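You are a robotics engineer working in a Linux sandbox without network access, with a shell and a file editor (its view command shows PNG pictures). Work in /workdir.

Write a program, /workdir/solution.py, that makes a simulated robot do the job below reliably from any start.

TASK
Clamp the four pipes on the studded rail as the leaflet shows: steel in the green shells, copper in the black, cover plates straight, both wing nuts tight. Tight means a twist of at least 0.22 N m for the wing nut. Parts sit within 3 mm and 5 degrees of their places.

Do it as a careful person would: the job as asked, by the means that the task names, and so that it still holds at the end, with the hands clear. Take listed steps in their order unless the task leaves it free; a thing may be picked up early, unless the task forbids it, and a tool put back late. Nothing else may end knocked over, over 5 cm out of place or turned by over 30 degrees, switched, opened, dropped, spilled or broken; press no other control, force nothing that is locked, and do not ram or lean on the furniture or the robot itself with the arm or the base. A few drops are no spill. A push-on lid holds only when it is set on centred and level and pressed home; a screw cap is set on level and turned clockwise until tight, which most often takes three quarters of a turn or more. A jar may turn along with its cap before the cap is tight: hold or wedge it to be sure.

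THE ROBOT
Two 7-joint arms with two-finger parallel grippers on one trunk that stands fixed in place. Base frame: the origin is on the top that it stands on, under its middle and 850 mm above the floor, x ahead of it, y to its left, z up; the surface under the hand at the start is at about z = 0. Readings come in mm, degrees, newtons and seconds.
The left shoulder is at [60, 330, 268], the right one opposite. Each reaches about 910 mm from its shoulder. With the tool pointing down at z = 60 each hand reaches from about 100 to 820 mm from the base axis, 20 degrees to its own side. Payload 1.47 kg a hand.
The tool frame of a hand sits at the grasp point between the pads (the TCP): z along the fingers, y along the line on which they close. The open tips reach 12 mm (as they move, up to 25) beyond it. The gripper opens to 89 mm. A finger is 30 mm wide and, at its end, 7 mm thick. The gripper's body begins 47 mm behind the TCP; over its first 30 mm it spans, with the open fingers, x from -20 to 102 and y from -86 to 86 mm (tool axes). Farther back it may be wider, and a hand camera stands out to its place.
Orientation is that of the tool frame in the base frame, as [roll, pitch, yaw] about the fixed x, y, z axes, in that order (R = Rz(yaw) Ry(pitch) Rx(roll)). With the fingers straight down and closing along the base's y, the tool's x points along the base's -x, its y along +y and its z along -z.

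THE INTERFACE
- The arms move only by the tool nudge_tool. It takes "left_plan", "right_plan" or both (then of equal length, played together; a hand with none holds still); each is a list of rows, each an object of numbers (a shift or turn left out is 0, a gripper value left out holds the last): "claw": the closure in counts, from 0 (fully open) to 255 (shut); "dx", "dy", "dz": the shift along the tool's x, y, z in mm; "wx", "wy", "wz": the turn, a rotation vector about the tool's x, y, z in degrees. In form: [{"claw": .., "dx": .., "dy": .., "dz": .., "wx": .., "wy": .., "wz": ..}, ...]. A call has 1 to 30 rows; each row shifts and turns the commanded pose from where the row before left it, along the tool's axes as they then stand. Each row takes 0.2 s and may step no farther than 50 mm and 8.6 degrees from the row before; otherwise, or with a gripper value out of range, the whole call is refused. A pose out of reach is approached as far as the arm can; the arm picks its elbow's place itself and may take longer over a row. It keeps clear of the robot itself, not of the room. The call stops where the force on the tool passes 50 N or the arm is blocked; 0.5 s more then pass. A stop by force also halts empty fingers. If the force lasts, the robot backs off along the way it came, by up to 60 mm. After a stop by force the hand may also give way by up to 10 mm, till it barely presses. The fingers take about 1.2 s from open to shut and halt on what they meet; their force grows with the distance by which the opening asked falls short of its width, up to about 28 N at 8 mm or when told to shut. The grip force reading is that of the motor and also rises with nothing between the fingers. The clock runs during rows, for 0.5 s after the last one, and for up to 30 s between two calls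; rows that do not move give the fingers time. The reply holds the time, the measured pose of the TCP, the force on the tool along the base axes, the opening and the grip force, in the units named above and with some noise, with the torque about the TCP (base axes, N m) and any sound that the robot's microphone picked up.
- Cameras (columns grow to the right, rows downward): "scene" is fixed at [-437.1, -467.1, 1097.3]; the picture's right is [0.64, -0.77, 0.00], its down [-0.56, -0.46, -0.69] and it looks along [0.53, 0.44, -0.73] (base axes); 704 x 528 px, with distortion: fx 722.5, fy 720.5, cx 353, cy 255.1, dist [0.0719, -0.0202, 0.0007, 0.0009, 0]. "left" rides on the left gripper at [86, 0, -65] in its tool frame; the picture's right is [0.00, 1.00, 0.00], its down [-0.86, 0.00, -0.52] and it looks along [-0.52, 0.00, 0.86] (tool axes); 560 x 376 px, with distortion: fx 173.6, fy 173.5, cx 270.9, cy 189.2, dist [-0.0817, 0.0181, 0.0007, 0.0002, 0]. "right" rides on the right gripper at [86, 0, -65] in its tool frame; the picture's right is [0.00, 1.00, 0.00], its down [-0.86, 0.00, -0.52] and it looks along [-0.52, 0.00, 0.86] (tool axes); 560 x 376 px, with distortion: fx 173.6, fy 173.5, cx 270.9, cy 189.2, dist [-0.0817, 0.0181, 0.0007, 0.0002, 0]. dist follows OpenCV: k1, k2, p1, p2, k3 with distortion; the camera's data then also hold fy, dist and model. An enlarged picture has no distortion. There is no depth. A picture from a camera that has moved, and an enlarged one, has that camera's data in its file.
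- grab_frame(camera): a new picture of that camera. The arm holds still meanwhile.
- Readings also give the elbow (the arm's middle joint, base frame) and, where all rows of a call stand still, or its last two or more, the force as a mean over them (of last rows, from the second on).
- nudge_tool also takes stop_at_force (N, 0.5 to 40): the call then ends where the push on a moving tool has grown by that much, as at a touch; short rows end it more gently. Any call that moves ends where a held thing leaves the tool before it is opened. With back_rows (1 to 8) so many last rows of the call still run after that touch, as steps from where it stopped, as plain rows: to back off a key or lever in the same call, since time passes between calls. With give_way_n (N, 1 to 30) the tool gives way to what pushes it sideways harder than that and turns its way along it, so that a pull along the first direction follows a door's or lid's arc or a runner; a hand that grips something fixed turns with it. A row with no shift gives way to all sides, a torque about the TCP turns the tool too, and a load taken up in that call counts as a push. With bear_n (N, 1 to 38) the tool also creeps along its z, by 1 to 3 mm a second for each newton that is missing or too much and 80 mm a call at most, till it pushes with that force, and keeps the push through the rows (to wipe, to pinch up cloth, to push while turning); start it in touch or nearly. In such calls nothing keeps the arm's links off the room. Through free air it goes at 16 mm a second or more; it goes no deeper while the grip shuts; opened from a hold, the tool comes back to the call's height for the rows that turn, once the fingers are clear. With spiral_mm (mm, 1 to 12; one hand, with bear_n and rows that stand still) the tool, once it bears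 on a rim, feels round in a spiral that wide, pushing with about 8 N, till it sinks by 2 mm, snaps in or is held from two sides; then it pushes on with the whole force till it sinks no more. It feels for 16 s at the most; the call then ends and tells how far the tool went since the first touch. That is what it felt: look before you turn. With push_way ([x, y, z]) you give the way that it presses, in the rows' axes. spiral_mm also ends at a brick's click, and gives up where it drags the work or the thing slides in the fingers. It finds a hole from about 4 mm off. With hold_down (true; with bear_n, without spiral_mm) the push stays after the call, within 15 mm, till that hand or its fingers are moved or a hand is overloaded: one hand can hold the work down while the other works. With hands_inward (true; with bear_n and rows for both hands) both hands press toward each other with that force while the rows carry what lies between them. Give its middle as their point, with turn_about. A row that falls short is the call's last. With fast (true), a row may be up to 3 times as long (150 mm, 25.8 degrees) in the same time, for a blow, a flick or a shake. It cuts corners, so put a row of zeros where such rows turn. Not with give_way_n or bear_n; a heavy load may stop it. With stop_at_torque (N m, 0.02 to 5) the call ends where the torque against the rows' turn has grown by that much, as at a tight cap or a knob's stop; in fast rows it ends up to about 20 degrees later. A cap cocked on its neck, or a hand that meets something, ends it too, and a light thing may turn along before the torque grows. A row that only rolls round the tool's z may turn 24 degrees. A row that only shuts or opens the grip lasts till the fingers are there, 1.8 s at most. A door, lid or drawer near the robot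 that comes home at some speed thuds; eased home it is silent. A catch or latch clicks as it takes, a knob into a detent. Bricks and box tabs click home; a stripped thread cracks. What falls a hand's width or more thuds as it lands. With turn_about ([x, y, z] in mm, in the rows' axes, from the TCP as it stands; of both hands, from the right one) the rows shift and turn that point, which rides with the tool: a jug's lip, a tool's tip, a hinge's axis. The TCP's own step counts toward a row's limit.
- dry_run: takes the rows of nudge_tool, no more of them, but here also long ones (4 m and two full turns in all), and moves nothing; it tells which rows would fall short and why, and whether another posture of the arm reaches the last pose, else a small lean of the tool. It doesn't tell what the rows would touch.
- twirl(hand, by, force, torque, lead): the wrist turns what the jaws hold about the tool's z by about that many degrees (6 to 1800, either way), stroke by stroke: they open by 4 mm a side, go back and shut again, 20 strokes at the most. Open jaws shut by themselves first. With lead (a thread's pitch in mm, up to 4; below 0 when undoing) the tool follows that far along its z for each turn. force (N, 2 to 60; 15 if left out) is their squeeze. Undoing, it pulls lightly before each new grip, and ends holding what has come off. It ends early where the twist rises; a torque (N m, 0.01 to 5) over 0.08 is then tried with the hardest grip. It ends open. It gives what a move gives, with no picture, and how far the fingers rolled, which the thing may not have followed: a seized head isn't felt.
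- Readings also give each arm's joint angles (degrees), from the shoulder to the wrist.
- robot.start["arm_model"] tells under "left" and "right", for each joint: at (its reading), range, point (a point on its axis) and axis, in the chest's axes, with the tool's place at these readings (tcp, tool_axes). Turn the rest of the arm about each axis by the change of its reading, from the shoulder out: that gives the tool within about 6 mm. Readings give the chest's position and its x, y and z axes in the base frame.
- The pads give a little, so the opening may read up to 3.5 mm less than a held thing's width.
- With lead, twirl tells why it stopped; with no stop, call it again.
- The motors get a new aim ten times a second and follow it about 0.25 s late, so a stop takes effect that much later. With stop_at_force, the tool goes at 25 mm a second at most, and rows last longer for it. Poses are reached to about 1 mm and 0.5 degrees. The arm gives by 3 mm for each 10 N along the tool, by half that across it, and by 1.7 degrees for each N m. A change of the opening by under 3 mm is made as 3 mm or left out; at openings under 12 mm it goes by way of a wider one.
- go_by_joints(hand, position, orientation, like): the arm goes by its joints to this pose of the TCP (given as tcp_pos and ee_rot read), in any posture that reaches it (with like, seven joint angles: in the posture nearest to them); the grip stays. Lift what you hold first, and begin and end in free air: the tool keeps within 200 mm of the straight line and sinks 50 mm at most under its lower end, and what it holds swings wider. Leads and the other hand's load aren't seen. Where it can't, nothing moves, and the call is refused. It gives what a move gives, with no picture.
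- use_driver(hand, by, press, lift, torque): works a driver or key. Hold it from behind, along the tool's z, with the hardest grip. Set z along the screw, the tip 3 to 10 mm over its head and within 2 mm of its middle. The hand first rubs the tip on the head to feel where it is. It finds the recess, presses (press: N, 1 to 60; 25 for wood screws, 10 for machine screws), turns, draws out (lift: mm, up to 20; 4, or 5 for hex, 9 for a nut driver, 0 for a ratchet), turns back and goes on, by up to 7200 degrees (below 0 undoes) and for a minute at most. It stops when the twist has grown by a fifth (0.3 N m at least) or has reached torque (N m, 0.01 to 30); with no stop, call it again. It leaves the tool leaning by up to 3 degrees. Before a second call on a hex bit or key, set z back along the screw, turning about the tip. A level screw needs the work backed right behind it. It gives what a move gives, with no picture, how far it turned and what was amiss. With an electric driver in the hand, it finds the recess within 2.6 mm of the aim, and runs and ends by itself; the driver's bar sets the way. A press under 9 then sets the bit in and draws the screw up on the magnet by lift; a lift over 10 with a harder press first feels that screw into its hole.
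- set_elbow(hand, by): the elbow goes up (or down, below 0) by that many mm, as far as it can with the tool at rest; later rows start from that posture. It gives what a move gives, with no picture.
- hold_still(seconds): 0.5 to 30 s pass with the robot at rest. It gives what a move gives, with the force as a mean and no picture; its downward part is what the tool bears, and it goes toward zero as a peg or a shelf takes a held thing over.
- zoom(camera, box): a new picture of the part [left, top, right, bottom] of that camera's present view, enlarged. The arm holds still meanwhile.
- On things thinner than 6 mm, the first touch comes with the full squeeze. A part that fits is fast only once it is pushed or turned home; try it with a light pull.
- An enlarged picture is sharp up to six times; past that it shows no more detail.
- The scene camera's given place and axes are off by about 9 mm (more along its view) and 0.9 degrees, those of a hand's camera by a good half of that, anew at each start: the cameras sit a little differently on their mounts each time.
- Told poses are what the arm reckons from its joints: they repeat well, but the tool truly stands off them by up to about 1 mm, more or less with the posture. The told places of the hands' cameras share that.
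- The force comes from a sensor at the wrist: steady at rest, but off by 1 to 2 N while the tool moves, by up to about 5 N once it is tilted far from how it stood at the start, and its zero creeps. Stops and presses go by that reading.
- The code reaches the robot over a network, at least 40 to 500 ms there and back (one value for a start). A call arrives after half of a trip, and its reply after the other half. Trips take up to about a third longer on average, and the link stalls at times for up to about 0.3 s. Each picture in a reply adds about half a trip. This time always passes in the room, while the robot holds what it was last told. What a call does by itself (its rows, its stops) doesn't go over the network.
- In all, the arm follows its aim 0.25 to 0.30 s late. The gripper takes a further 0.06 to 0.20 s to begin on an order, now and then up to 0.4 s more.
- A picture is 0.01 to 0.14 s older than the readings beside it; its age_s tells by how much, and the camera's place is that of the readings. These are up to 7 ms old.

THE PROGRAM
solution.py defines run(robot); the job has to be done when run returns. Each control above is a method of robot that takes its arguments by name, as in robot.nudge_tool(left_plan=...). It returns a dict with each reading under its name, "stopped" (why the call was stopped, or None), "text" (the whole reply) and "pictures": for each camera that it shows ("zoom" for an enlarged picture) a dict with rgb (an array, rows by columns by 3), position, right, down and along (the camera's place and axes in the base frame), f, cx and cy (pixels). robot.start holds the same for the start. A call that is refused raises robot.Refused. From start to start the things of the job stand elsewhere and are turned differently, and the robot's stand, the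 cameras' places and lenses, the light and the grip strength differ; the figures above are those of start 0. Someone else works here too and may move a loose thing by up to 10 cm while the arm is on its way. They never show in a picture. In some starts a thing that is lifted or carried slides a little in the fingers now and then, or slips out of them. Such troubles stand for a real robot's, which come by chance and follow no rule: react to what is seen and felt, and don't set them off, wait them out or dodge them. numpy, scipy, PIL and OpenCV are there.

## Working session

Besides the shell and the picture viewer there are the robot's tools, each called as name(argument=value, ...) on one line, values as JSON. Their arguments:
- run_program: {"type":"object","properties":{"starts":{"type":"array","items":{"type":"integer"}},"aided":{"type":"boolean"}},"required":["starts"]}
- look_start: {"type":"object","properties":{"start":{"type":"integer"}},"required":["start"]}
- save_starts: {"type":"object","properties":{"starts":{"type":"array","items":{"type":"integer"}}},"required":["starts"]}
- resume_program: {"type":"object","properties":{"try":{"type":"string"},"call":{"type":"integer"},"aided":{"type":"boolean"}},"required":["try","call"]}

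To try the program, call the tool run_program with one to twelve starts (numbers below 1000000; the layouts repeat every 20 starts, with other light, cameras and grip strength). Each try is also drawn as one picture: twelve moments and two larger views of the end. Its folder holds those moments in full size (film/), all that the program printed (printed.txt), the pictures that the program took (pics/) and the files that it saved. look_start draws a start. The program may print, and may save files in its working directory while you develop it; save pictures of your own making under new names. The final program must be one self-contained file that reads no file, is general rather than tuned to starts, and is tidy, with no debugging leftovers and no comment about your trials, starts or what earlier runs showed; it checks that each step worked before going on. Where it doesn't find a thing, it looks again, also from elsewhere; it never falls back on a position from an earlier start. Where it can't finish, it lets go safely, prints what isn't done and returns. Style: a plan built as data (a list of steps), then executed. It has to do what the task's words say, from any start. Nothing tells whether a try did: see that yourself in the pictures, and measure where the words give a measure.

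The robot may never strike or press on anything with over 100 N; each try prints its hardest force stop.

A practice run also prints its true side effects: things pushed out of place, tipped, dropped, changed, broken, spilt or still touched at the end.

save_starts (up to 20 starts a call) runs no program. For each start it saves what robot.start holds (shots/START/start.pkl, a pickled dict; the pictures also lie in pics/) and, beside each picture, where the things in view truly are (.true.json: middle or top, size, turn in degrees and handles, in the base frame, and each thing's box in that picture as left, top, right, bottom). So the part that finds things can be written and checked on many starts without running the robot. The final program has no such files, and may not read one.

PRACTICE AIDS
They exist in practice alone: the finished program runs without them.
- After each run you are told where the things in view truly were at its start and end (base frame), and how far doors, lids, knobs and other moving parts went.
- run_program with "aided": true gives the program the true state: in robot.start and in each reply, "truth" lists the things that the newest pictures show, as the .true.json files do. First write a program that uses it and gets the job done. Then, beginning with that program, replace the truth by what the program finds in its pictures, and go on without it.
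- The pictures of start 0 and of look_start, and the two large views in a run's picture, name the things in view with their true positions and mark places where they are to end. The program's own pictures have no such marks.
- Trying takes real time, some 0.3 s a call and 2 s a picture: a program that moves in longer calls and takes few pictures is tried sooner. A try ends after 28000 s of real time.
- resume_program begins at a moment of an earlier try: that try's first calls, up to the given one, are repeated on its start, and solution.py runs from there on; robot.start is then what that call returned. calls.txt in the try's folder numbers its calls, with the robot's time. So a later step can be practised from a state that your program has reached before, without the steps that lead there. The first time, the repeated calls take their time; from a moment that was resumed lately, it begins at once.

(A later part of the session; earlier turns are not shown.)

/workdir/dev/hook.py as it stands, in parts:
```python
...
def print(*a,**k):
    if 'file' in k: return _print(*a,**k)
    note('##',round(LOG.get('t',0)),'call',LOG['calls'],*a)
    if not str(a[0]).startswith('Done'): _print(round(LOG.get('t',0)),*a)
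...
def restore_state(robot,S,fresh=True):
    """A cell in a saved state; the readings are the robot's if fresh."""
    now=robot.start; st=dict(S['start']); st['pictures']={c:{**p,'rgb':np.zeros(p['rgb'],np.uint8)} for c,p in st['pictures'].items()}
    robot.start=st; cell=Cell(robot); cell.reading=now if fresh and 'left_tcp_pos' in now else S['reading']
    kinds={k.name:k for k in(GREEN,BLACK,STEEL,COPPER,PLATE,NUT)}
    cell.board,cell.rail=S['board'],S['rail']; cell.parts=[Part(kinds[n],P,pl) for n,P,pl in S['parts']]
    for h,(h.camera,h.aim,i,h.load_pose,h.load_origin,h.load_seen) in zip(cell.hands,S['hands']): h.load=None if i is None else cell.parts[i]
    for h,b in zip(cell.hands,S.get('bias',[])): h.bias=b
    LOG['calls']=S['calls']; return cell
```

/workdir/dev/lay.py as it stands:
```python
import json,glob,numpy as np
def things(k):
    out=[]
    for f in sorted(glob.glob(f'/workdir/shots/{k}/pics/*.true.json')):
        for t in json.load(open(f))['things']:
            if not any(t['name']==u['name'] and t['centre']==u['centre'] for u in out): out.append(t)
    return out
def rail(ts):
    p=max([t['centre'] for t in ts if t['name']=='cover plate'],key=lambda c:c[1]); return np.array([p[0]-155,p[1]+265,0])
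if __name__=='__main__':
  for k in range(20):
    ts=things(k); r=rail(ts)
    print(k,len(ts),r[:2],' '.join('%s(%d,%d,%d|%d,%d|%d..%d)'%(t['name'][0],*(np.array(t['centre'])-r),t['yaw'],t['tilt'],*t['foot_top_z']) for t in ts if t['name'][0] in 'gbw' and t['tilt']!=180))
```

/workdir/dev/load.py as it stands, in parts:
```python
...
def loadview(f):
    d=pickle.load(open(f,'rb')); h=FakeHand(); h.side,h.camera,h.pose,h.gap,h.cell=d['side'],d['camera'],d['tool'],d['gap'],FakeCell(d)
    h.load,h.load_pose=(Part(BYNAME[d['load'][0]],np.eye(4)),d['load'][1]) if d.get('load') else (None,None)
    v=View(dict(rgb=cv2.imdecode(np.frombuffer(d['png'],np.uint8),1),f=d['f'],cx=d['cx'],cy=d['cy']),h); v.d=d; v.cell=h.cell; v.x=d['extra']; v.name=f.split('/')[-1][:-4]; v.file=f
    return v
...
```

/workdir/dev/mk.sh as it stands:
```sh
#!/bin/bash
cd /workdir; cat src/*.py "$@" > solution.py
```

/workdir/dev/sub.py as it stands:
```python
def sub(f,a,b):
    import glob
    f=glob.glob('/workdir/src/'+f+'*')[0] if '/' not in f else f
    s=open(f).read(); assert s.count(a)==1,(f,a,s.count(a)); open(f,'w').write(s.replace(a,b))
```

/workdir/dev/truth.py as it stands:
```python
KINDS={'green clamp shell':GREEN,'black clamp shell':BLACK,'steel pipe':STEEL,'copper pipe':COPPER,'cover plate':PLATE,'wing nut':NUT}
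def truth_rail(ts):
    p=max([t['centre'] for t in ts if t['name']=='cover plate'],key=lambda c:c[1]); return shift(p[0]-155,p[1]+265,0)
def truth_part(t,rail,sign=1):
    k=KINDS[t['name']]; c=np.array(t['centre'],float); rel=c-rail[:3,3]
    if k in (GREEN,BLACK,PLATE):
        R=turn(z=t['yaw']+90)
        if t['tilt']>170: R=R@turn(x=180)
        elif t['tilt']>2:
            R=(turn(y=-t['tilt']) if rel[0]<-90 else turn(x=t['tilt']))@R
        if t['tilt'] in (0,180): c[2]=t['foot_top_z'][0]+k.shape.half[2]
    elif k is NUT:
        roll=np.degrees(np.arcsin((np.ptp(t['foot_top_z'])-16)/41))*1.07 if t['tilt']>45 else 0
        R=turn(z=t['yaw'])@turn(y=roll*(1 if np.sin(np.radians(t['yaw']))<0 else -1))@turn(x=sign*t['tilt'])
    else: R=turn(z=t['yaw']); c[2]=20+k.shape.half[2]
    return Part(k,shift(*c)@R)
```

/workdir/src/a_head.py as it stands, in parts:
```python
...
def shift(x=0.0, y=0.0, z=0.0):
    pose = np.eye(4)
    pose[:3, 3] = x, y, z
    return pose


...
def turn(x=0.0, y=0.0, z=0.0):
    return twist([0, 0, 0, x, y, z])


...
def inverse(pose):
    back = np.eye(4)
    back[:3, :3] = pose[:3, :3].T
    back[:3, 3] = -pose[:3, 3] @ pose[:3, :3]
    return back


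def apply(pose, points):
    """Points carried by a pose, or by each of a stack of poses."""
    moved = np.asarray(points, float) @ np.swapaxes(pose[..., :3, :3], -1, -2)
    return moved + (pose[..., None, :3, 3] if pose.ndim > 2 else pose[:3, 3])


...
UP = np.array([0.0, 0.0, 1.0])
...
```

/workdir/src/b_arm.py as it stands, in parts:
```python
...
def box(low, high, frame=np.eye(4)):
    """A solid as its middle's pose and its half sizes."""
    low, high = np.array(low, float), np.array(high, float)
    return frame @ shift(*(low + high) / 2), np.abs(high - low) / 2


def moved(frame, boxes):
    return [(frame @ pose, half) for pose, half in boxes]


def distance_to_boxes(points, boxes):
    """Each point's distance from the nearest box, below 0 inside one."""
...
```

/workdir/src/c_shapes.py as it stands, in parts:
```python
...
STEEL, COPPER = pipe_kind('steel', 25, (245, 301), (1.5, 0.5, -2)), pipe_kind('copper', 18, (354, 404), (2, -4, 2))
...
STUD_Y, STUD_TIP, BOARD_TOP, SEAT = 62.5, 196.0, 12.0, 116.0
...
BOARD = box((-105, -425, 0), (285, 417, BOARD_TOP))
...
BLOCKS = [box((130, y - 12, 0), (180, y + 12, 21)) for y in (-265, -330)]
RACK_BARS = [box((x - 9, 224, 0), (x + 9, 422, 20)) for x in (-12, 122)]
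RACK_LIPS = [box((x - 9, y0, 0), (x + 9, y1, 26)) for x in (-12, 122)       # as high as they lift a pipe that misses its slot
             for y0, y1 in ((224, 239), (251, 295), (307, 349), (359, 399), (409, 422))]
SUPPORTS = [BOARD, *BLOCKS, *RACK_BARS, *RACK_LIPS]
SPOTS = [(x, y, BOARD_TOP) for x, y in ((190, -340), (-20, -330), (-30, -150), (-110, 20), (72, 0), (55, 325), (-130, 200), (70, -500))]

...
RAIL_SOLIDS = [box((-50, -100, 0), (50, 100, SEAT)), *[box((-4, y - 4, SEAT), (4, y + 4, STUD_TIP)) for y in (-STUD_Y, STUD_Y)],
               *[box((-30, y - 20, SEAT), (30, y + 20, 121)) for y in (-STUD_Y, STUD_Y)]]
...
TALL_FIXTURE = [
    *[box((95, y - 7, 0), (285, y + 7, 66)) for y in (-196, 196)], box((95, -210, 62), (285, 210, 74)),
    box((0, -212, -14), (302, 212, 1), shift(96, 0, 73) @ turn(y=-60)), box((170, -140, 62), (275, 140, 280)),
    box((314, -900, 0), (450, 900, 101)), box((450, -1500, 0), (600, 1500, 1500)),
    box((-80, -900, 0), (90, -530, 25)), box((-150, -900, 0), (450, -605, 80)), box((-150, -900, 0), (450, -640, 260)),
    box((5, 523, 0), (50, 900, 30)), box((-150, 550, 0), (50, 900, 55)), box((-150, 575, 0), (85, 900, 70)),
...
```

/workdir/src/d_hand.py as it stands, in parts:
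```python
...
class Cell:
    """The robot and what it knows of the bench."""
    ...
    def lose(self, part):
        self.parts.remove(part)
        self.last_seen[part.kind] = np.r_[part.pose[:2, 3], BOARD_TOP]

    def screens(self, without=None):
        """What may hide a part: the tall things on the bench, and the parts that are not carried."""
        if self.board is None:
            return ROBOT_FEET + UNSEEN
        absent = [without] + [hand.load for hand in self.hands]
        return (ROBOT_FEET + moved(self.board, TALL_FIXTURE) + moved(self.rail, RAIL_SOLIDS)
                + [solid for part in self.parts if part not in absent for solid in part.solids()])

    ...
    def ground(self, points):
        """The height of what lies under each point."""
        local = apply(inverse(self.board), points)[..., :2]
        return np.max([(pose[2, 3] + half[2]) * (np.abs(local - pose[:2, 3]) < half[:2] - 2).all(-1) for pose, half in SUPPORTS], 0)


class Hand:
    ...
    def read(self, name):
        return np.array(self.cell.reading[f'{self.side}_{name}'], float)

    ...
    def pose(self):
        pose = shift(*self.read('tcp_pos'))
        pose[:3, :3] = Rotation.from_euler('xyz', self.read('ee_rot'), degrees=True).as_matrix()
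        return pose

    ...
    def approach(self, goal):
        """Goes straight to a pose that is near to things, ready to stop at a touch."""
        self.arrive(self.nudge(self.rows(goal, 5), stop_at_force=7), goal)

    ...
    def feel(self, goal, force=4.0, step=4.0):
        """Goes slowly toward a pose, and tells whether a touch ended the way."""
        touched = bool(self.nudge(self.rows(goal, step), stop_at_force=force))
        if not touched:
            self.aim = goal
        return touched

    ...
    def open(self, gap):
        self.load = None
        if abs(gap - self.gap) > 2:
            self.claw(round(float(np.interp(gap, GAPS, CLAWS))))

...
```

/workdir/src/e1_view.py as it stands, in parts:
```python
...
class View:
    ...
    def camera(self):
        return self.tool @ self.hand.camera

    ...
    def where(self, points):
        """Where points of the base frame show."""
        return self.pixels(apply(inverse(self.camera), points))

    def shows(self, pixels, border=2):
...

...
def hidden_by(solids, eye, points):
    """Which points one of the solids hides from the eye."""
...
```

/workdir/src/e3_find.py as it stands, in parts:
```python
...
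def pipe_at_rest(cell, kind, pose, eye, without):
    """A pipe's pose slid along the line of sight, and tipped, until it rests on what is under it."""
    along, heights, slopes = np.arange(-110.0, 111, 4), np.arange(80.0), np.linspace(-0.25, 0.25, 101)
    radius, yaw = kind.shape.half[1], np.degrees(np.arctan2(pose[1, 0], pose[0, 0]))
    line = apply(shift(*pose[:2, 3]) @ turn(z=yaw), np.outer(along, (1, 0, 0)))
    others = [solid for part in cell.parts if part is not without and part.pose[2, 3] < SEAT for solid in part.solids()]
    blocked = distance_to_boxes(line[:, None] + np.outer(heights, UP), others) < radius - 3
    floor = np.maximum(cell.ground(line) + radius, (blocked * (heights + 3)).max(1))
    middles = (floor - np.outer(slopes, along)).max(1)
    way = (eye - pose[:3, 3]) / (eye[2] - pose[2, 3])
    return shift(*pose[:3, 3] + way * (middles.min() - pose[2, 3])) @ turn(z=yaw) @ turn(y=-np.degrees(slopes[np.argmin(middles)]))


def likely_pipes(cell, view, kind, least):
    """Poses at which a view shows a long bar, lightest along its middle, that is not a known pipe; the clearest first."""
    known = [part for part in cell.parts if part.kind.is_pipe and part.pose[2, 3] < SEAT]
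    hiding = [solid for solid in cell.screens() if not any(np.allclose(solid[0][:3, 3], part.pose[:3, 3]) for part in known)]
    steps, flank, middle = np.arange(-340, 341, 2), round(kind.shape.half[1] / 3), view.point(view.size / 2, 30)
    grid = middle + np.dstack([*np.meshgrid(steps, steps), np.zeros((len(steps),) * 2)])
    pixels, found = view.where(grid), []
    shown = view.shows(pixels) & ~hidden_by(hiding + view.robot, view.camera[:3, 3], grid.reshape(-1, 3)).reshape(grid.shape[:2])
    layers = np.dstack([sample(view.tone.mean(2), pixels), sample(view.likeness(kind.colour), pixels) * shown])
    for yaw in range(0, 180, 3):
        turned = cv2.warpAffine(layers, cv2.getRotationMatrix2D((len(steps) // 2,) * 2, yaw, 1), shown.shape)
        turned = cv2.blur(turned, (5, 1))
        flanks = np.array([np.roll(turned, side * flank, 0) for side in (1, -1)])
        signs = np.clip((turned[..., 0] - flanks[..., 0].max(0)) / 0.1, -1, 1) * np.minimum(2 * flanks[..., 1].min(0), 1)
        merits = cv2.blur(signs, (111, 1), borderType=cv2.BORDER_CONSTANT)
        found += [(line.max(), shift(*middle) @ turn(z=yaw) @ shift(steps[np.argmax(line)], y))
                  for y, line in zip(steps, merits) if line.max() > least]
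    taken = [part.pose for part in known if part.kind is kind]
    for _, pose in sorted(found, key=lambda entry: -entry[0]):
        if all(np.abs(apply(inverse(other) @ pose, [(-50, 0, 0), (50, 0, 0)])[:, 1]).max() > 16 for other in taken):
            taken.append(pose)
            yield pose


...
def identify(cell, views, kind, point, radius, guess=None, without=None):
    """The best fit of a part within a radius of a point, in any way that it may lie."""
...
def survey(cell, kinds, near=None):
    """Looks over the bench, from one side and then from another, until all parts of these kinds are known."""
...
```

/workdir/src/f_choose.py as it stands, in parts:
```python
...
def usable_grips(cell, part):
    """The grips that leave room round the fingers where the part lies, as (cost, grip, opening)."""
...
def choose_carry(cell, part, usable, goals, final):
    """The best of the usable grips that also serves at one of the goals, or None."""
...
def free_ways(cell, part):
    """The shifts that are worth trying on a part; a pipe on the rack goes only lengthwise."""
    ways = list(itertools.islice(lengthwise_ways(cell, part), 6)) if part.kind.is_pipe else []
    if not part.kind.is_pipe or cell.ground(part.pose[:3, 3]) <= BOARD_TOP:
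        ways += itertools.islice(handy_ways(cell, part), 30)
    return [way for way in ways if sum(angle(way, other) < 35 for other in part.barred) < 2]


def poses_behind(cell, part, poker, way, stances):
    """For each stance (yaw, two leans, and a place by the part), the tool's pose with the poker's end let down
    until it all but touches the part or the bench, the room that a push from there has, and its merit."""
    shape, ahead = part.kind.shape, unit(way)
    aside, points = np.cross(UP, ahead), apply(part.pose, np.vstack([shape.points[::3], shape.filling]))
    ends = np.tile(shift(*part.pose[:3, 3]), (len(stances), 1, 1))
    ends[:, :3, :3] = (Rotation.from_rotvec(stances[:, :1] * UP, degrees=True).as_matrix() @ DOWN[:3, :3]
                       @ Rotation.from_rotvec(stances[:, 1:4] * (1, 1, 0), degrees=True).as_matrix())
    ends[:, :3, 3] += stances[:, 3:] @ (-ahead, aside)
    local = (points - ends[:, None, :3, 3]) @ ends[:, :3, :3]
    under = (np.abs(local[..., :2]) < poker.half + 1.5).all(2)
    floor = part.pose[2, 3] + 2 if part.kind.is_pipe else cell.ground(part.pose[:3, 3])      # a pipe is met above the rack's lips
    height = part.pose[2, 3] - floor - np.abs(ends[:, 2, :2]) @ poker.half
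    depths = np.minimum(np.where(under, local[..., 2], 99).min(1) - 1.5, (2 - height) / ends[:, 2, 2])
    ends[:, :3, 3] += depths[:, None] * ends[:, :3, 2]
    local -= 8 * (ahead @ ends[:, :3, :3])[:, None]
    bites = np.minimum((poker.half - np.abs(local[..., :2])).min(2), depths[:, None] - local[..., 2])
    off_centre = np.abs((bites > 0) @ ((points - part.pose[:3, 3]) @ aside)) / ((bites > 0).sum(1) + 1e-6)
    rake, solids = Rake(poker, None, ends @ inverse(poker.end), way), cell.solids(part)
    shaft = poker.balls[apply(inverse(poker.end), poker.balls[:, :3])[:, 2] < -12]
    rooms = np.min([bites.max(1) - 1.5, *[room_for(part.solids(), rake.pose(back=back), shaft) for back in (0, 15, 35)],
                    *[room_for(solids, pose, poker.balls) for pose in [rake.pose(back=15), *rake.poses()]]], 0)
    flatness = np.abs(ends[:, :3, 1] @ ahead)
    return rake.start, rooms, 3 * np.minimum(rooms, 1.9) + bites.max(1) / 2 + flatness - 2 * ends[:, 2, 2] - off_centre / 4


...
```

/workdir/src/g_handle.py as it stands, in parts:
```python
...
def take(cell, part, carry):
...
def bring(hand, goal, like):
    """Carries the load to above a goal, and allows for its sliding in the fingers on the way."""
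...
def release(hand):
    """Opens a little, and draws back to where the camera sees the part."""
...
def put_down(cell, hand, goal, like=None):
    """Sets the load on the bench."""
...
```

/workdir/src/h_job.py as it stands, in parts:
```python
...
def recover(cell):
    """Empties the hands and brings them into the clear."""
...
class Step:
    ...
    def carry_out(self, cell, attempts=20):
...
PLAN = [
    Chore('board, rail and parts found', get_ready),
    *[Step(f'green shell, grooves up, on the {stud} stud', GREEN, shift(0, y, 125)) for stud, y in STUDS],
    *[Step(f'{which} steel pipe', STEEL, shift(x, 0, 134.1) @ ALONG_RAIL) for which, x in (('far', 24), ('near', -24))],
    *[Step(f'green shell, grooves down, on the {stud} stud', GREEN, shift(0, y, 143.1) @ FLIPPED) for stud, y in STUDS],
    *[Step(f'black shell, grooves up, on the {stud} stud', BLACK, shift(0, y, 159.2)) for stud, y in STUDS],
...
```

```bash
cd /workdir && cat > /tmp/ed.py <<'E'
exec(open('dev/sub.py').read())
sub('d_','''    def screens(self, without=None):''','''    def screens(self, *without):''')
sub('d_',"absent = [without] + [hand.load for hand in self.hands]","absent = [*without, *(hand.load for hand in self.hands)]")
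sub('e3_','''    hiding = [solid for solid in cell.screens() if not any(np.allclose(solid[0][:3, 3], part.pose[:3, 3]) for part in known)]
''','')
sub('e3_','''    pixels, found = view.where(grid), []
    shown = view.shows(pixels) & ~hidden_by(hiding + view.robot, view.camera[:3, 3], grid.reshape(-1, 3)).reshape(grid.shape[:2])
''','''    pixels, found = view.where(grid), []
    shown = view.shows(pixels)
    shown[shown] = ~hidden_by(cell.screens(*known) + view.robot, view.camera[:3, 3], grid[shown])
''')
sub('f_',"cell.ground(part.pose[:3, 3]) <= BOARD_TOP:","cell.ground(apply(part.pose, part.kind.shape.points)).max() <= BOARD_TOP:")
sub('f_',"3 * np.minimum(rooms, 1.9) +","3 * np.minimum(rooms, 6 if part.kind.is_pipe else 1.9) +")
E
python3 /tmp/ed.py; cat > dev/t_pipes.py <<'E'
exec(open('/workdir/dev/load.py').read())
def things(v):
    t=v.d['truth']; return t['things'] if isinstance(t,dict) else t or []
def err(v,kind,P):
    return min((apply(inverse(P),t['centre']) for t in things(v) if t['name']==kind.name),key=lambda e:abs(e[0])/5+abs(e[1]),default=np.full(3,999))
for run in sys.argv[2:]:
    if sys.argv[1]=='survey':
        for f in sorted(glob.glob(run+'/v*survey*.pkl'))[:int(os.environ.get('N',8))]:
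            v=loadview(f); out=[]
            for kind in(STEEL,COPPER):
                keep=v.cell.parts; v.cell.parts=[p for p in keep if p.kind is not kind or p.placed]
                t0=time.time(); c=list(itertools.islice(likely_pipes(v.cell,v,kind,0.35),3)); dt=time.time()-t0
                for P in c:
                    fit=identify(v.cell,[v],kind,P[:3,3],20,P); e=err(v,kind,fit.pose)
                    out.append('q%.2f%s'%(fit.quality,'(%.0f,%.0f,%.0f)'%tuple(e) if abs(e[1])<12 and abs(e[0])<120 else ''))
                out.append('|'); v.cell.parts=keep
            print(run[-12:],v.name,(v.x['spot']-v.cell.board[:3,3]).round()[:2],*out,'%.1fs'%dt)
    else:
        for f in sorted(glob.glob(run+'/v*remeasure*steel.pkl')+glob.glob(run+'/v*remeasure*copper.pkl')):
            v=loadview(f); p=v.cell.parts[v.x['part']]
            if p.pose[2,3]>SEAT: continue
            fit=identify(v.cell,[v],p.kind,p.pose[:3,3],v.x['radius'],p.pose,p)
            print(run[-12:],v.name,'q%.2f'%fit.quality,err(v,p.kind,fit.pose).round(1),'tilt %.1f'%np.degrees(fit.pose[2,0]),'z %.1f'%fit.pose[2,3])
E
(N=30 python3 dev/t_pipes.py survey runs/047_start206 runs/046_start200 > /tmp/a.txt &  python3 dev/t_pipes.py re runs/047_start206 runs/046_start200 runs/041_start163 runs/041_start196 runs/040_start150 runs/041_start176 runs/038_start139 > /tmp/b.txt; wait); cat /tmp/a.txt /tmp/b.txt
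```

```text
047_start206 v001_survey-r [ 190. -340.] | | 0.9s
047_start206 v005_survey-r [ -20. -330.] | | 1.0s
047_start206 v009_survey-r [ -30. -150.] | | 1.0s
047_start206 v013_survey-r [-110.   20.] | | 1.0s
047_start206 v017_survey-r [72. -0.] | | 0.9s
047_start206 v021_survey-l [ 55. 325.] q0.45(1,1,-0) q0.44(0,-2,-2) | q0.46(1,1,0) q0.48(1,1,0) | 0.9s
047_start206 v026_survey-l [-130.  200.] | | 0.9s
047_start206 v030_survey-r [  69. -500.] q0.05 | | 0.9s
047_start206 v034_survey-r [ 190. -340.] | | 1.0s
047_start206 v037_survey-r [  11. -308.] | | 0.9s
047_start206 v041_survey-r [  11. -308.] | | 1.0s
047_start206 v045_survey-r [ -20. -330.] q0.20 | | 1.1s
047_start206 v049_survey-r [ -30. -150.] | | 1.0s
047_start206 v059_survey-r [ 228. -298.] q0.06 | | 0.9s
047_start206 v063_survey-r [ 228. -298.] | | 1.0s
047_start206 v067_survey-r [ 190. -340.] | | 0.9s
047_start206 v071_survey-r [ -20. -330.] | | 0.9s
047_start206 v075_survey-r [  69. -500.] q0.04 | | 0.9s
047_start206 v079_survey-r [ -30. -150.] | | 0.9s
047_start206 v083_survey-r [72. -0.] | | 1.0s
047_start206 v087_survey-r [-110.   20.] | | 0.9s
047_start206 v091_survey-l [-130.  200.] q0.29(1,-2,-0) q0.26(2,-0,-2) q0.05 | q0.18(-0,-4,0) q0.04(51,-11,0) | 0.8s
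047_start206 v112_survey-l [159. 329.] q0.50(-0,-0,-1) q0.01 | q0.27(-1,0,0) q0.49(-1,-1,0) | 0.9s
046_start200 v001_survey-r [ 189. -340.] | | 0.9s
046_start200 v002_survey-r [ -21. -330.] | | 1.0s
046_start200 v003_survey-r [ -30. -150.] | | 1.0s
046_start200 v004_survey-r [-110.   20.] | | 1.0s
046_start200 v005_survey-r [72. -0.] q0.00 | | 0.8s
046_start200 v006_survey-l [ 56. 325.] | q0.09(2,2,3) | 0.9s
047_start206 v036_remeasure-r-steel q0.01 [603.   22.5  -1.1] tilt -0.6 z 39.1
047_start206 v051_remeasure-l-steel q0.81 [ 0.4 -0.3 -0.5] tilt 0.0 z 32.5
047_start206 v052_remeasure-l-steel q0.84 [ 0.2  0.9 -0.5] tilt 0.0 z 32.5
047_start206 v053_remeasure-l-steel q0.84 [ 0.3  0.6 -0.5] tilt 0.0 z 32.5
047_start206 v054_remeasure-l-steel q0.81 [ 0.6  0.4 -0.5] tilt 0.0 z 32.5
047_start206 v055_remeasure-r-steel q0.26 [607.8 140.3  52.4] tilt -4.6 z 33.4
047_start206 v056_remeasure-r-steel q0.25 [629.9 143.4  62.2] tilt -5.4 z 34.9
047_start206 v057_remeasure-r-steel q0.69 [637.  153.   46.6] tilt -3.7 z 31.8
047_start206 v058_remeasure-r-steel q0.34 [644.2 113.5  17.3] tilt -0.6 z 26.1
047_start206 v094_remeasure-l-steel q0.60 [ 0.5  0.6 -0.5] tilt 0.0 z 32.5
047_start206 v095_remeasure-l-steel q0.47 [ 0.4  0.1 -0.5] tilt 0.0 z 32.5
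047_start206 v096_remeasure-l-steel q0.82 [ 0.  -0.3 -0.5] tilt 0.0 z 32.5
047_start206 v097_remeasure-l-steel q0.62 [-0.4  0.9 -0.5] tilt 0.0 z 32.5
047_start206 v098_remeasure-l-steel q0.62 [-0.3  1.2 -0.5] tilt 0.0 z 32.5
047_start206 v099_remeasure-l-steel q0.58 [-0.3  1.4 -0.5] tilt 0.0 z 32.5
047_start206 v100_remeasure-l-steel q0.99 [-0.4  0.9 -0.5] tilt 0.0 z 32.5
047_start206 v101_remeasure-l-steel q0.87 [-0.9  0.4 -0.5] tilt 0.0 z 32.5
047_start206 v102_remeasure-l-steel q0.22 [ 0.   0.9 -1.5] tilt 0.0 z 38.5
047_start206 v103_remeasure-l-steel q0.99 [ 0.5  0.3 -1.5] tilt 0.0 z 38.5
047_start206 v104_remeasure-l-steel q0.83 [ 0.5 -0.4 -1.5] tilt 0.0 z 38.5
047_start206 v105_remeasure-l-steel q0.91 [ 0.6 -1.3 -1.5] tilt 0.0 z 38.5
047_start206 v106_remeasure-l-steel q0.75 [ 0.1  0.  -0.6] tilt -6.3 z 36.6
047_start206 v107_remeasure-l-steel q0.92 [-0.5  1.  -0.5] tilt 0.0 z 32.5
047_start206 v108_remeasure-l-steel q0.47 [ 0.3  0.9 -0.5] tilt 0.0 z 32.5
047_start206 v110_remeasure-l-steel q0.53 [ 2.1 -0.3 -0.7] tilt -6.3 z 36.9
047_start206 v111_remeasure-l-steel q0.06 [-30.9   7.7  -1. ] tilt -5.1 z 34.2
047_start206 v116_remeasure-l-steel q0.89 [ 0.1  0.6 -0.6] tilt -6.3 z 36.6
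047_start206 v117_remeasure-l-steel q0.88 [ 0.5  1.  -0.3] tilt -5.1 z 34.4
047_start206 v118_remeasure-l-steel q0.70 [ 0.8  1.4 -0.3] tilt -5.1 z 34.4
046_start200 v010_remeasure-l-copper q0.68 [1.1 0.3 3.1] tilt -2.6 z 34.0
046_start200 v011_remeasure-l-copper q0.69 [1.1 0.8 3.1] tilt -2.6 z 34.0
046_start200 v016_remeasure-l-copper q0.59 [0.3 0.2 3.1] tilt -2.6 z 33.9
041_start163 v045_remeasure-l-steel q0.87 [ 0.3 -0.3 -0.5] tilt 0.0 z 32.5
041_start163 v047_remeasure-l-steel q0.98 [-1.1  0.9 -0.5] tilt 0.0 z 32.5
041_start163 v073_remeasure-l-copper q0.72 [-0.4 -0.1  0. ] tilt 0.0 z 29.0
041_start163 v075_remeasure-l-copper q0.72 [-0.7 -0.1  0. ] tilt 0.0 z 29.0
041_start196 v053_remeasure-l-steel q0.81 [ 0.1 -0.8 -0.5] tilt 0.0 z 32.5
041_start196 v055_remeasure-l-steel q1.04 [ 0.2  0.4 -0.5] tilt 0.0 z 32.5
041_start196 v069_remeasure-l-copper q0.42 [0.2 0.4 0. ] tilt 0.0 z 29.0
041_start196 v070_remeasure-l-copper q0.38 [ 0.4 -0.5  0. ] tilt 0.0 z 29.0
041_start196 v074_remeasure-l-copper q0.35 [0.8 1.7 0. ] tilt 0.0 z 29.0
041_start196 v075_remeasure-l-copper q0.46 [ 0.2 -0.3  0. ] tilt 0.0 z 29.0
041_start196 v076_remeasure-l-copper q0.43 [ 0.  -0.8  0. ] tilt 0.0 z 29.0
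041_start196 v085_remeasure-l-copper q0.68 [1.1 0.1 0. ] tilt 0.0 z 29.0
041_start196 v087_remeasure-l-copper q0.70 [0.9 0.  0. ] tilt 0.0 z 29.0
040_start150 v044_remeasure-l-steel q0.69 [ 0.7 -0.  -0.5] tilt 0.0 z 32.5
040_start150 v046_remeasure-l-steel q0.79 [ 0.1 -0.2 -0.5] tilt 0.0 z 32.5
040_start150 v064_remeasure-l-copper q0.65 [-0.3 -0.   0. ] tilt 0.0 z 29.0
040_start150 v066_remeasure-l-copper q0.66 [-0.1  0.5  0. ] tilt 0.0 z 29.0
041_start176 v055_remeasure-l-steel q0.85 [-0.2  0.9 -0.5] tilt 0.0 z 32.5
041_start176 v057_remeasure-l-steel q1.08 [-0.8  0.9 -0.5] tilt 0.0 z 32.5
041_start176 v071_remeasure-l-copper q0.74 [-0.4  0.2  0. ] tilt 0.0 z 29.0
041_start176 v072_remeasure-l-copper q0.75 [-0.4  0.1  0. ] tilt 0.0 z 29.0
041_start176 v076_remeasure-l-copper q0.73 [-0.5 -0.3  0. ] tilt 0.0 z 29.0
041_start176 v077_remeasure-l-copper q0.74 [-0.4 -0.1  0. ] tilt 0.0 z 29.0
041_start176 v081_remeasure-l-copper q0.71 [-0.5 -0.3  0. ] tilt 0.0 z 29.0
041_start176 v082_remeasure-l-copper q0.72 [-0.1 -0.1  0. ] tilt 0.0 z 29.0
041_start176 v114_remeasure-l-copper q0.71 [ 0.2 -0.4  0. ] tilt 0.0 z 29.0
041_start176 v118_remeasure-l-copper q0.14 [-7.5 -2.4 -6. ] tilt 0.0 z 35.0
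041_start176 v127_remeasure-l-copper q0.71 [ 1.4  2.3 -6. ] tilt 0.0 z 35.0
041_start176 v128_remeasure-l-copper q0.52 [ 1.4  5.7 -6. ] tilt 0.0 z 35.0
041_start176 v129_remeasure-l-copper q0.26 [ 5.8  1.4 -6. ] tilt 0.0 z 35.0
041_start176 v130_remeasure-l-copper q0.01 [22.1  1.5 -6. ] tilt 0.0 z 35.0
041_start176 v131_remeasure-l-copper q0.01 [24.2 -1.4 -6. ] tilt 0.0 z 35.0
041_start176 v132_remeasure-l-copper q0.58 [ 4.6  1.  -6. ] tilt 0.0 z 35.0
041_start176 v134_remeasure-l-copper q0.72 [0.1 0.6 0. ] tilt 0.0 z 29.0
038_start139 v051_remeasure-l-steel q0.78 [-0.6  0.9 -0.5] tilt 0.0 z 32.5
038_start139 v054_remeasure-l-steel q1.06 [ 0.1  0.9 -0.5] tilt 0.0 z 32.5
038_start139 v082_remeasure-l-copper q0.65 [0.3 0.3 0. ] tilt 0.0 z 29.0
038_start139 v084_remeasure-l-copper q0.69 [0.3 0.4 0. ] tilt 0.0 z 29.0
038_start139 v088_remeasure-l-copper q0.69 [0.5 0.1 0. ] tilt 0.0 z 29.0
```

```bash
cd /workdir && cat > /tmp/ed.py <<'E'
exec(open('dev/sub.py').read())
sub('c_','''RACK_LIPS = [box((x - 9, y0, 0), (x + 9, y1, 26)) for x in (-12, 122)       # as high as they lift a pipe that misses its slot
             for y0, y1 in ((224, 239), (251, 295), (307, 349), (359, 399), (409, 422))]
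SUPPORTS = [BOARD, *BLOCKS, *RACK_BARS, *RACK_LIPS]
''','''RACK_LIPS = [box((x - 6, y + side * (z - 19), 0), (x + 6, y + side * (z - 15), 30))
             for x in (-12, 122) for _, y, z in STEEL.homes + COPPER.homes for side in (1, -1)]
SUPPORTS = [BOARD, *BLOCKS, *RACK_BARS]
''')
sub('e3_','''    blocked = distance_to_boxes(line[:, None] + np.outer(heights, UP), others) < radius - 3
    floor = np.maximum(cell.ground(line) + radius, (blocked * (heights + 3)).max(1))
''','''    blocked = distance_to_boxes(line[:, None] + np.outer(heights, UP), others + moved(cell.board, RACK_LIPS)) < radius - 2
    floor = np.maximum(cell.ground(line) + radius, (blocked * (heights + 2.5)).max(1))
''')
E
python3 /tmp/ed.py; python3 dev/t_pipes.py re runs/047_start206 runs/046_start200 runs/041_start196  runs/041_start176 | cut -c1-100 | awk '{printf "%s%s", $0, (NR%2?"   ||  ":"\n")}'
cat > dev/jam.py <<'E'

# ======== practice: pipes laid down in awkward places
def lay_awkwardly(cell, kind, random):
    part=min((p for p in cell.parts if p.kind is kind and not p.placed),key=lambda p: random.random())
    for _ in range(30):
        mode=random.integers(4)
        yaw=random.normal(0,(2,6,15,40)[mode]); x=55+random.uniform(-70,70); y=random.uniform(240,(430,430,480,480)[mode])
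        goal=cell.board@shift(x,y,72)@turn(z=yaw)
        if distance_to_boxes(apply(goal,kind.shape.points),moved(cell.board,TALL_FIXTURE)+moved(cell.rail,RAIL_SOLIDS)).min()<15: continue
        carry=choose_carry(cell,part,usable_grips(cell,part),[goal],False)
        if carry: break
    take(cell,part,carry); hand=carry.hand
    bring(hand,goal,carry.setting); tool=goal@inverse(hand.load_pose)
    hand.approach(tool); hand.feel(shift(z=-25)@tool,2,3); release(hand)
    print('LAID',kind.name,round(x),round(y),round(yaw)); cell.lose(part); cell.last_seen[kind]=apply(cell.board,(55,330,12))
def back_home(cell):
    for part in [p for p in cell.parts if p.kind.is_pipe and p.placed][::-1]:
        for attempt in range(4):
            try:
                homes=[cell.board@shift(*h) for h in part.kind.homes if distance_to_boxes(apply(cell.board,[h]),cell.screens())[0]>3]
                part.placed=False
                carry=choose_carry(cell,part,usable_grips(cell,part),homes,False)
                take(cell,part,carry); put_down(cell,carry.hand,carry.goal,carry.setting); break
            except Trouble as t:
                print('home:',t); recover(cell)
                if part not in cell.parts: break
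def jam_run(robot):
    cell=Cell(robot); random=np.random.default_rng(int(abs(robot.start['left_tcp_pos'][0]*1000))+SEED)
    try:
        for step in PLAN[:3]: step.carry_out(cell)
        lay_awkwardly(cell,STEEL,random); lay_awkwardly(cell,COPPER,random) if random.random()<0.4 and 0 else 0
        for step in PLAN[3:9]: step.carry_out(cell); print('OK',step.words) if 'pipe' in step.words else 0
        lay_awkwardly(cell,COPPER,random)
        for step in PLAN[10:12]: step.carry_out(cell); print('OK',step.words)
    except Trouble as t: print('Stopped',t)
def jam_run(robot):
    cell=Cell(robot); random=np.random.default_rng(int(abs(robot.start['left_tcp_pos'][0]*1000))+SEED)
    try:
        for step in PLAN[:3]: step.carry_out(cell)
        for trial in range(TRIALS):
            kind=COPPER if trial==TRIALS-1 else STEEL
            if kind is COPPER:
                for step in PLAN[5:9]: step.carry_out(cell)
            elif trial: back_home(cell)
            survey(cell,[STEEL,COPPER],apply(cell.board,(55,330,12)))
            try: lay_awkwardly(cell,kind,random)
            except Trouble as t: print('laying:',t); recover(cell)
            for step in PLAN[3:5] if kind is STEEL else PLAN[10:12]: step.carry_out(cell)
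            print('OK')
    except Trouble as t: print('Stopped',t)
run=jam_run; SEED=0; TRIALS=4
E
python3 - <<'E'
s=open('/workdir/dev/jam.py').read(); a=s.index('def jam_run'); b=s.index('def jam_run',a+5); open('/workdir/dev/jam.py','w').write(s[:a]+s[b:])
E
bash dev/mk.sh dev/hook.py dev/jam.py; python3 -c "import solution"
```

```text
047_start206 v036_remeasure-r-steel q0.02 [637.1  -4.6   8.8] tilt -1.1 z 41.0   ||  047_start206 v051_remeasure-l-steel q0.81 [ 0.4 -0.3 -0.5] tilt 0.0 z 32.5
047_start206 v052_remeasure-l-steel q0.84 [ 0.2  0.9 -0.5] tilt 0.0 z 32.5   ||  047_start206 v053_remeasure-l-steel q0.84 [ 0.3  0.6 -0.5] tilt 0.0 z 32.5
047_start206 v054_remeasure-l-steel q0.81 [ 0.6  0.4 -0.5] tilt 0.0 z 32.5   ||  047_start206 v055_remeasure-r-steel q0.26 [605.  148.1  54.9] tilt -4.9 z 33.9
047_start206 v056_remeasure-r-steel q0.26 [632.1 131.1  61.8] tilt -5.4 z 35.3   ||  047_start206 v057_remeasure-r-steel q0.70 [638.3 146.4  46.2] tilt -3.7 z 32.2
047_start206 v058_remeasure-r-steel q0.35 [643.1 115.2  25.8] tilt -1.4 z 27.2   ||  047_start206 v094_remeasure-l-steel q0.60 [ 0.5  0.6 -0.5] tilt 0.0 z 32.5
047_start206 v095_remeasure-l-steel q0.47 [ 0.4  0.1 -0.5] tilt 0.0 z 32.5   ||  047_start206 v096_remeasure-l-steel q0.82 [ 0.  -0.3 -0.5] tilt 0.0 z 32.5
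047_start206 v097_remeasure-l-steel q0.62 [-0.4  0.9 -0.5] tilt 0.0 z 32.5   ||  047_start206 v098_remeasure-l-steel q0.62 [-0.3  1.2 -0.5] tilt 0.0 z 32.5
047_start206 v099_remeasure-l-steel q0.58 [-0.3  1.4 -0.5] tilt 0.0 z 32.5   ||  047_start206 v100_remeasure-l-steel q0.99 [-0.4  0.9 -0.5] tilt 0.0 z 32.5
047_start206 v101_remeasure-l-steel q0.87 [-0.9  0.4 -0.5] tilt 0.0 z 32.5   ||  047_start206 v102_remeasure-l-steel q0.21 [ 1.1 -1.4 -1.3] tilt 0.9 z 38.2
047_start206 v103_remeasure-l-steel q0.99 [0.7 0.4 0.2] tilt -1.1 z 36.8   ||  047_start206 v104_remeasure-l-steel q0.83 [ 0.8 -0.2  3.4] tilt -2.3 z 33.6
047_start206 v105_remeasure-l-steel q0.55 [ 5.  -2.1 -3.3] tilt 0.9 z 40.2   ||  047_start206 v106_remeasure-l-steel q0.73 [-0.3  0.4  1.1] tilt -5.1 z 34.8
047_start206 v107_remeasure-l-steel q0.92 [-0.5  1.  -0.5] tilt 0.0 z 32.5   ||  047_start206 v108_remeasure-l-steel q0.47 [ 0.3  0.9 -0.5] tilt 0.0 z 32.5
047_start206 v110_remeasure-l-steel q0.54 [ 1.   0.2 -0.3] tilt -6.0 z 36.4   ||  047_start206 v111_remeasure-l-steel q0.74 [-0.5 -1.2 -2. ] tilt -6.6 z 37.9
047_start206 v116_remeasure-l-steel q0.81 [-1.   2.3  2.7] tilt -4.3 z 33.2   ||  047_start206 v117_remeasure-l-steel q0.89 [-0.4  2.   3. ] tilt -3.4 z 31.0
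047_start206 v118_remeasure-l-steel q0.70 [ 0.7  1.4 -0.3] tilt -5.1 z 34.3   ||  046_start200 v010_remeasure-l-copper q0.66 [0.6 0.3 0.1] tilt -4.0 z 36.9
046_start200 v011_remeasure-l-copper q0.64 [0.3 0.8 0.1] tilt -4.0 z 37.0   ||  046_start200 v016_remeasure-l-copper q0.59 [0.6 3.  0.1] tilt -4.0 z 37.0
041_start196 v053_remeasure-l-steel q0.81 [ 0.1 -0.8 -0.5] tilt 0.0 z 32.5   ||  041_start196 v055_remeasure-l-steel q1.04 [ 0.2  0.4 -0.5] tilt 0.0 z 32.5
041_start196 v069_remeasure-l-copper q0.42 [0.2 0.4 0. ] tilt 0.0 z 29.0   ||  041_start196 v070_remeasure-l-copper q0.38 [ 0.4 -0.5  0. ] tilt 0.0 z 29.0
041_start196 v074_remeasure-l-copper q0.35 [0.8 1.7 0. ] tilt 0.0 z 29.0   ||  041_start196 v075_remeasure-l-copper q0.46 [ 0.2 -0.3  0. ] tilt 0.0 z 29.0
041_start196 v076_remeasure-l-copper q0.43 [ 0.  -0.8  0. ] tilt 0.0 z 29.0   ||  041_start196 v085_remeasure-l-copper q0.68 [1.1 0.1 0. ] tilt 0.0 z 29.0
041_start196 v087_remeasure-l-copper q0.70 [0.9 0.  0. ] tilt 0.0 z 29.0   ||  041_start176 v055_remeasure-l-steel q0.85 [-0.2  0.9 -0.5] tilt 0.0 z 32.5
041_start176 v057_remeasure-l-steel q1.08 [-0.8  0.9 -0.5] tilt 0.0 z 32.5   ||  041_start176 v071_remeasure-l-copper q0.74 [-0.4  0.2  0. ] tilt 0.0 z 29.0
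041_start176 v072_remeasure-l-copper q0.75 [-0.4  0.1  0. ] tilt 0.0 z 29.0   ||  041_start176 v076_remeasure-l-copper q0.73 [-0.5 -0.3  0. ] tilt 0.0 z 29.0
041_start176 v077_remeasure-l-copper q0.74 [-0.4 -0.1  0. ] tilt 0.0 z 29.0   ||  041_start176 v081_remeasure-l-copper q0.71 [-0.5 -0.3  0. ] tilt 0.0 z 29.0
041_start176 v082_remeasure-l-copper q0.72 [-0.1 -0.1  0. ] tilt 0.0 z 29.0   ||  041_start176 v114_remeasure-l-copper q0.71 [ 0.2 -0.4  0. ] tilt 0.0 z 29.0
041_start176 v118_remeasure-l-copper q0.15 [-0.1  3.8  0. ] tilt 0.0 z 29.0   ||  041_start176 v127_remeasure-l-copper q0.66 [ 0.2 -0.1  0. ] tilt 0.0 z 29.0
041_start176 v128_remeasure-l-copper q0.53 [-0.1  2.5 -1.4] tilt -2.0 z 30.3   ||  041_start176 v129_remeasure-l-copper q0.47 [ 0.8 -0.3  0. ] tilt 0.0 z 29.0
041_start176 v130_remeasure-l-copper q0.58 [0.5 0.4 0. ] tilt 0.0 z 29.0   ||  041_start176 v131_remeasure-l-copper q-0.00 [ 1.7 -7.  -5.8] tilt 2.9 z 34.7
041_start176 v132_remeasure-l-copper q0.56 [-0.   1.6 -4.9] tilt 2.6 z 33.9   ||  041_start176 v134_remeasure-l-copper q0.72 [0.1 0.6 0. ] tilt 0.0 z 29.0
```

```bash
cd /workdir && ls && ls dev bak && wc -l src/*.py && cat dev/mk.sh && cat dev/jam.py && ls runs | tail -20
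```

```text
bak
dev
pics
runs
shots
solution.py
src
start0
v
bak:
src_041
src_042

dev:
arm1.py
blind.py
cal1.py
cal2.py
cal3.py
cal4.py
cal5.py
cal6.py
cal7.py
cal8.py
carries.py
dry.py
dryall.sh
embed.py
f1.py
fab.py
fake.py
final.py
geo1.py
geo2.py
geo3.py
geo4.py
hist.py
hook.py
jam.py
kin.py
lay.py
lib2.py
load.py
mk.sh
mont.py
moves.py
near.py
nl.sh
nutdry.sh
off.py
p1.py
p2.py
p3.py
p4.py
plan1.py
plib.py
q1.py
q2.py
q3.py
q4.py
q5.py
q6.py
q7.py
q8.py
r1.py
r2.py
r3.py
r4.py
rect.py
res.sh
sal.py
show.py
sl.sh
slips.py
state.py
stopnut.py
sub.py
t1.py
t2.py
t3.py
t4.py
t5.py
t_lean.py
t_ledge.py
t_pair.py
t_pipes.py
tmp.py
truth.py
vis.py
    93 src/a_head.py
   122 src/b_arm.py
   283 src/c_shapes.py
   296 src/d_hand.py
   162 src/e1_view.py
   153 src/e2_fit.py
   235 src/e3_find.py
   152 src/e4_setup.py
   307 src/f_choose.py
   264 src/g_handle.py
   143 src/h_job.py
  2210 total
#!/bin/bash
cd /workdir; cat src/*.py "$@" > solution.py

# ======== practice: pipes laid down in awkward places
def lay_awkwardly(cell, kind, random):
    part=min((p for p in cell.parts if p.kind is kind and not p.placed),key=lambda p: random.random())
    for _ in range(30):
        mode=random.integers(4)
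        yaw=random.normal(0,(2,6,15,40)[mode]); x=55+random.uniform(-70,70); y=random.uniform(240,(430,430,480,480)[mode])
        goal=cell.board@shift(x,y,72)@turn(z=yaw)
        if distance_to_boxes(apply(goal,kind.shape.points),moved(cell.board,TALL_FIXTURE)+moved(cell.rail,RAIL_SOLIDS)).min()<15: continue
        carry=choose_carry(cell,part,usable_grips(cell,part),[goal],False)
        if carry: break
    take(cell,part,carry); hand=carry.hand
    bring(hand,goal,carry.setting); tool=goal@inverse(hand.load_pose)
    hand.approach(tool); hand.feel(shift(z=-25)@tool,2,3); release(hand)
    print('LAID',kind.name,round(x),round(y),round(yaw)); cell.lose(part); cell.last_seen[kind]=apply(cell.board,(55,330,12))
def back_home(cell):
    for part in [p for p in cell.parts if p.kind.is_pipe and p.placed][::-1]:
        for attempt in range(4):
            try:
                homes=[cell.board@shift(*h) for h in part.kind.homes if distance_to_boxes(apply(cell.board,[h]),cell.screens())[0]>3]
                part.placed=False
                carry=choose_carry(cell,part,usable_grips(cell,part),homes,False)
                take(cell,part,carry); put_down(cell,carry.hand,carry.goal,carry.setting); break
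            except Trouble as t:
                print('home:',t); recover(cell)
                if part not in cell.parts: break
def jam_run(robot):
    cell=Cell(robot); random=np.random.default_rng(int(abs(robot.start['left_tcp_pos'][0]*1000))+SEED)
    try:
        for step in PLAN[:3]: step.carry_out(cell)
        for trial in range(TRIALS):
            kind=COPPER if trial==TRIALS-1 else STEEL
            if kind is COPPER:
                for step in PLAN[5:9]: step.carry_out(cell)
            elif trial: back_home(cell)
            survey(cell,[STEEL,COPPER],apply(cell.board,(55,330,12)))
            try: lay_awkwardly(cell,kind,random)
            except Trouble as t: print('laying:',t); recover(cell)
            for step in PLAN[3:5] if kind is STEEL else PLAN[10:12]: step.carry_out(cell)
            print('OK')
    except Trouble as t: print('Stopped',t)
run=jam_run; SEED=0; TRIALS=4
041_start174
041_start176
041_start178
041_start196
042_start200
042_start201
042_start202
042_start203
042_start204
042_start205
042_start206
042_start207
042_start208
042_start209
042_start210
042_start211
044_start206
045_start200
046_start200
047_start206
```

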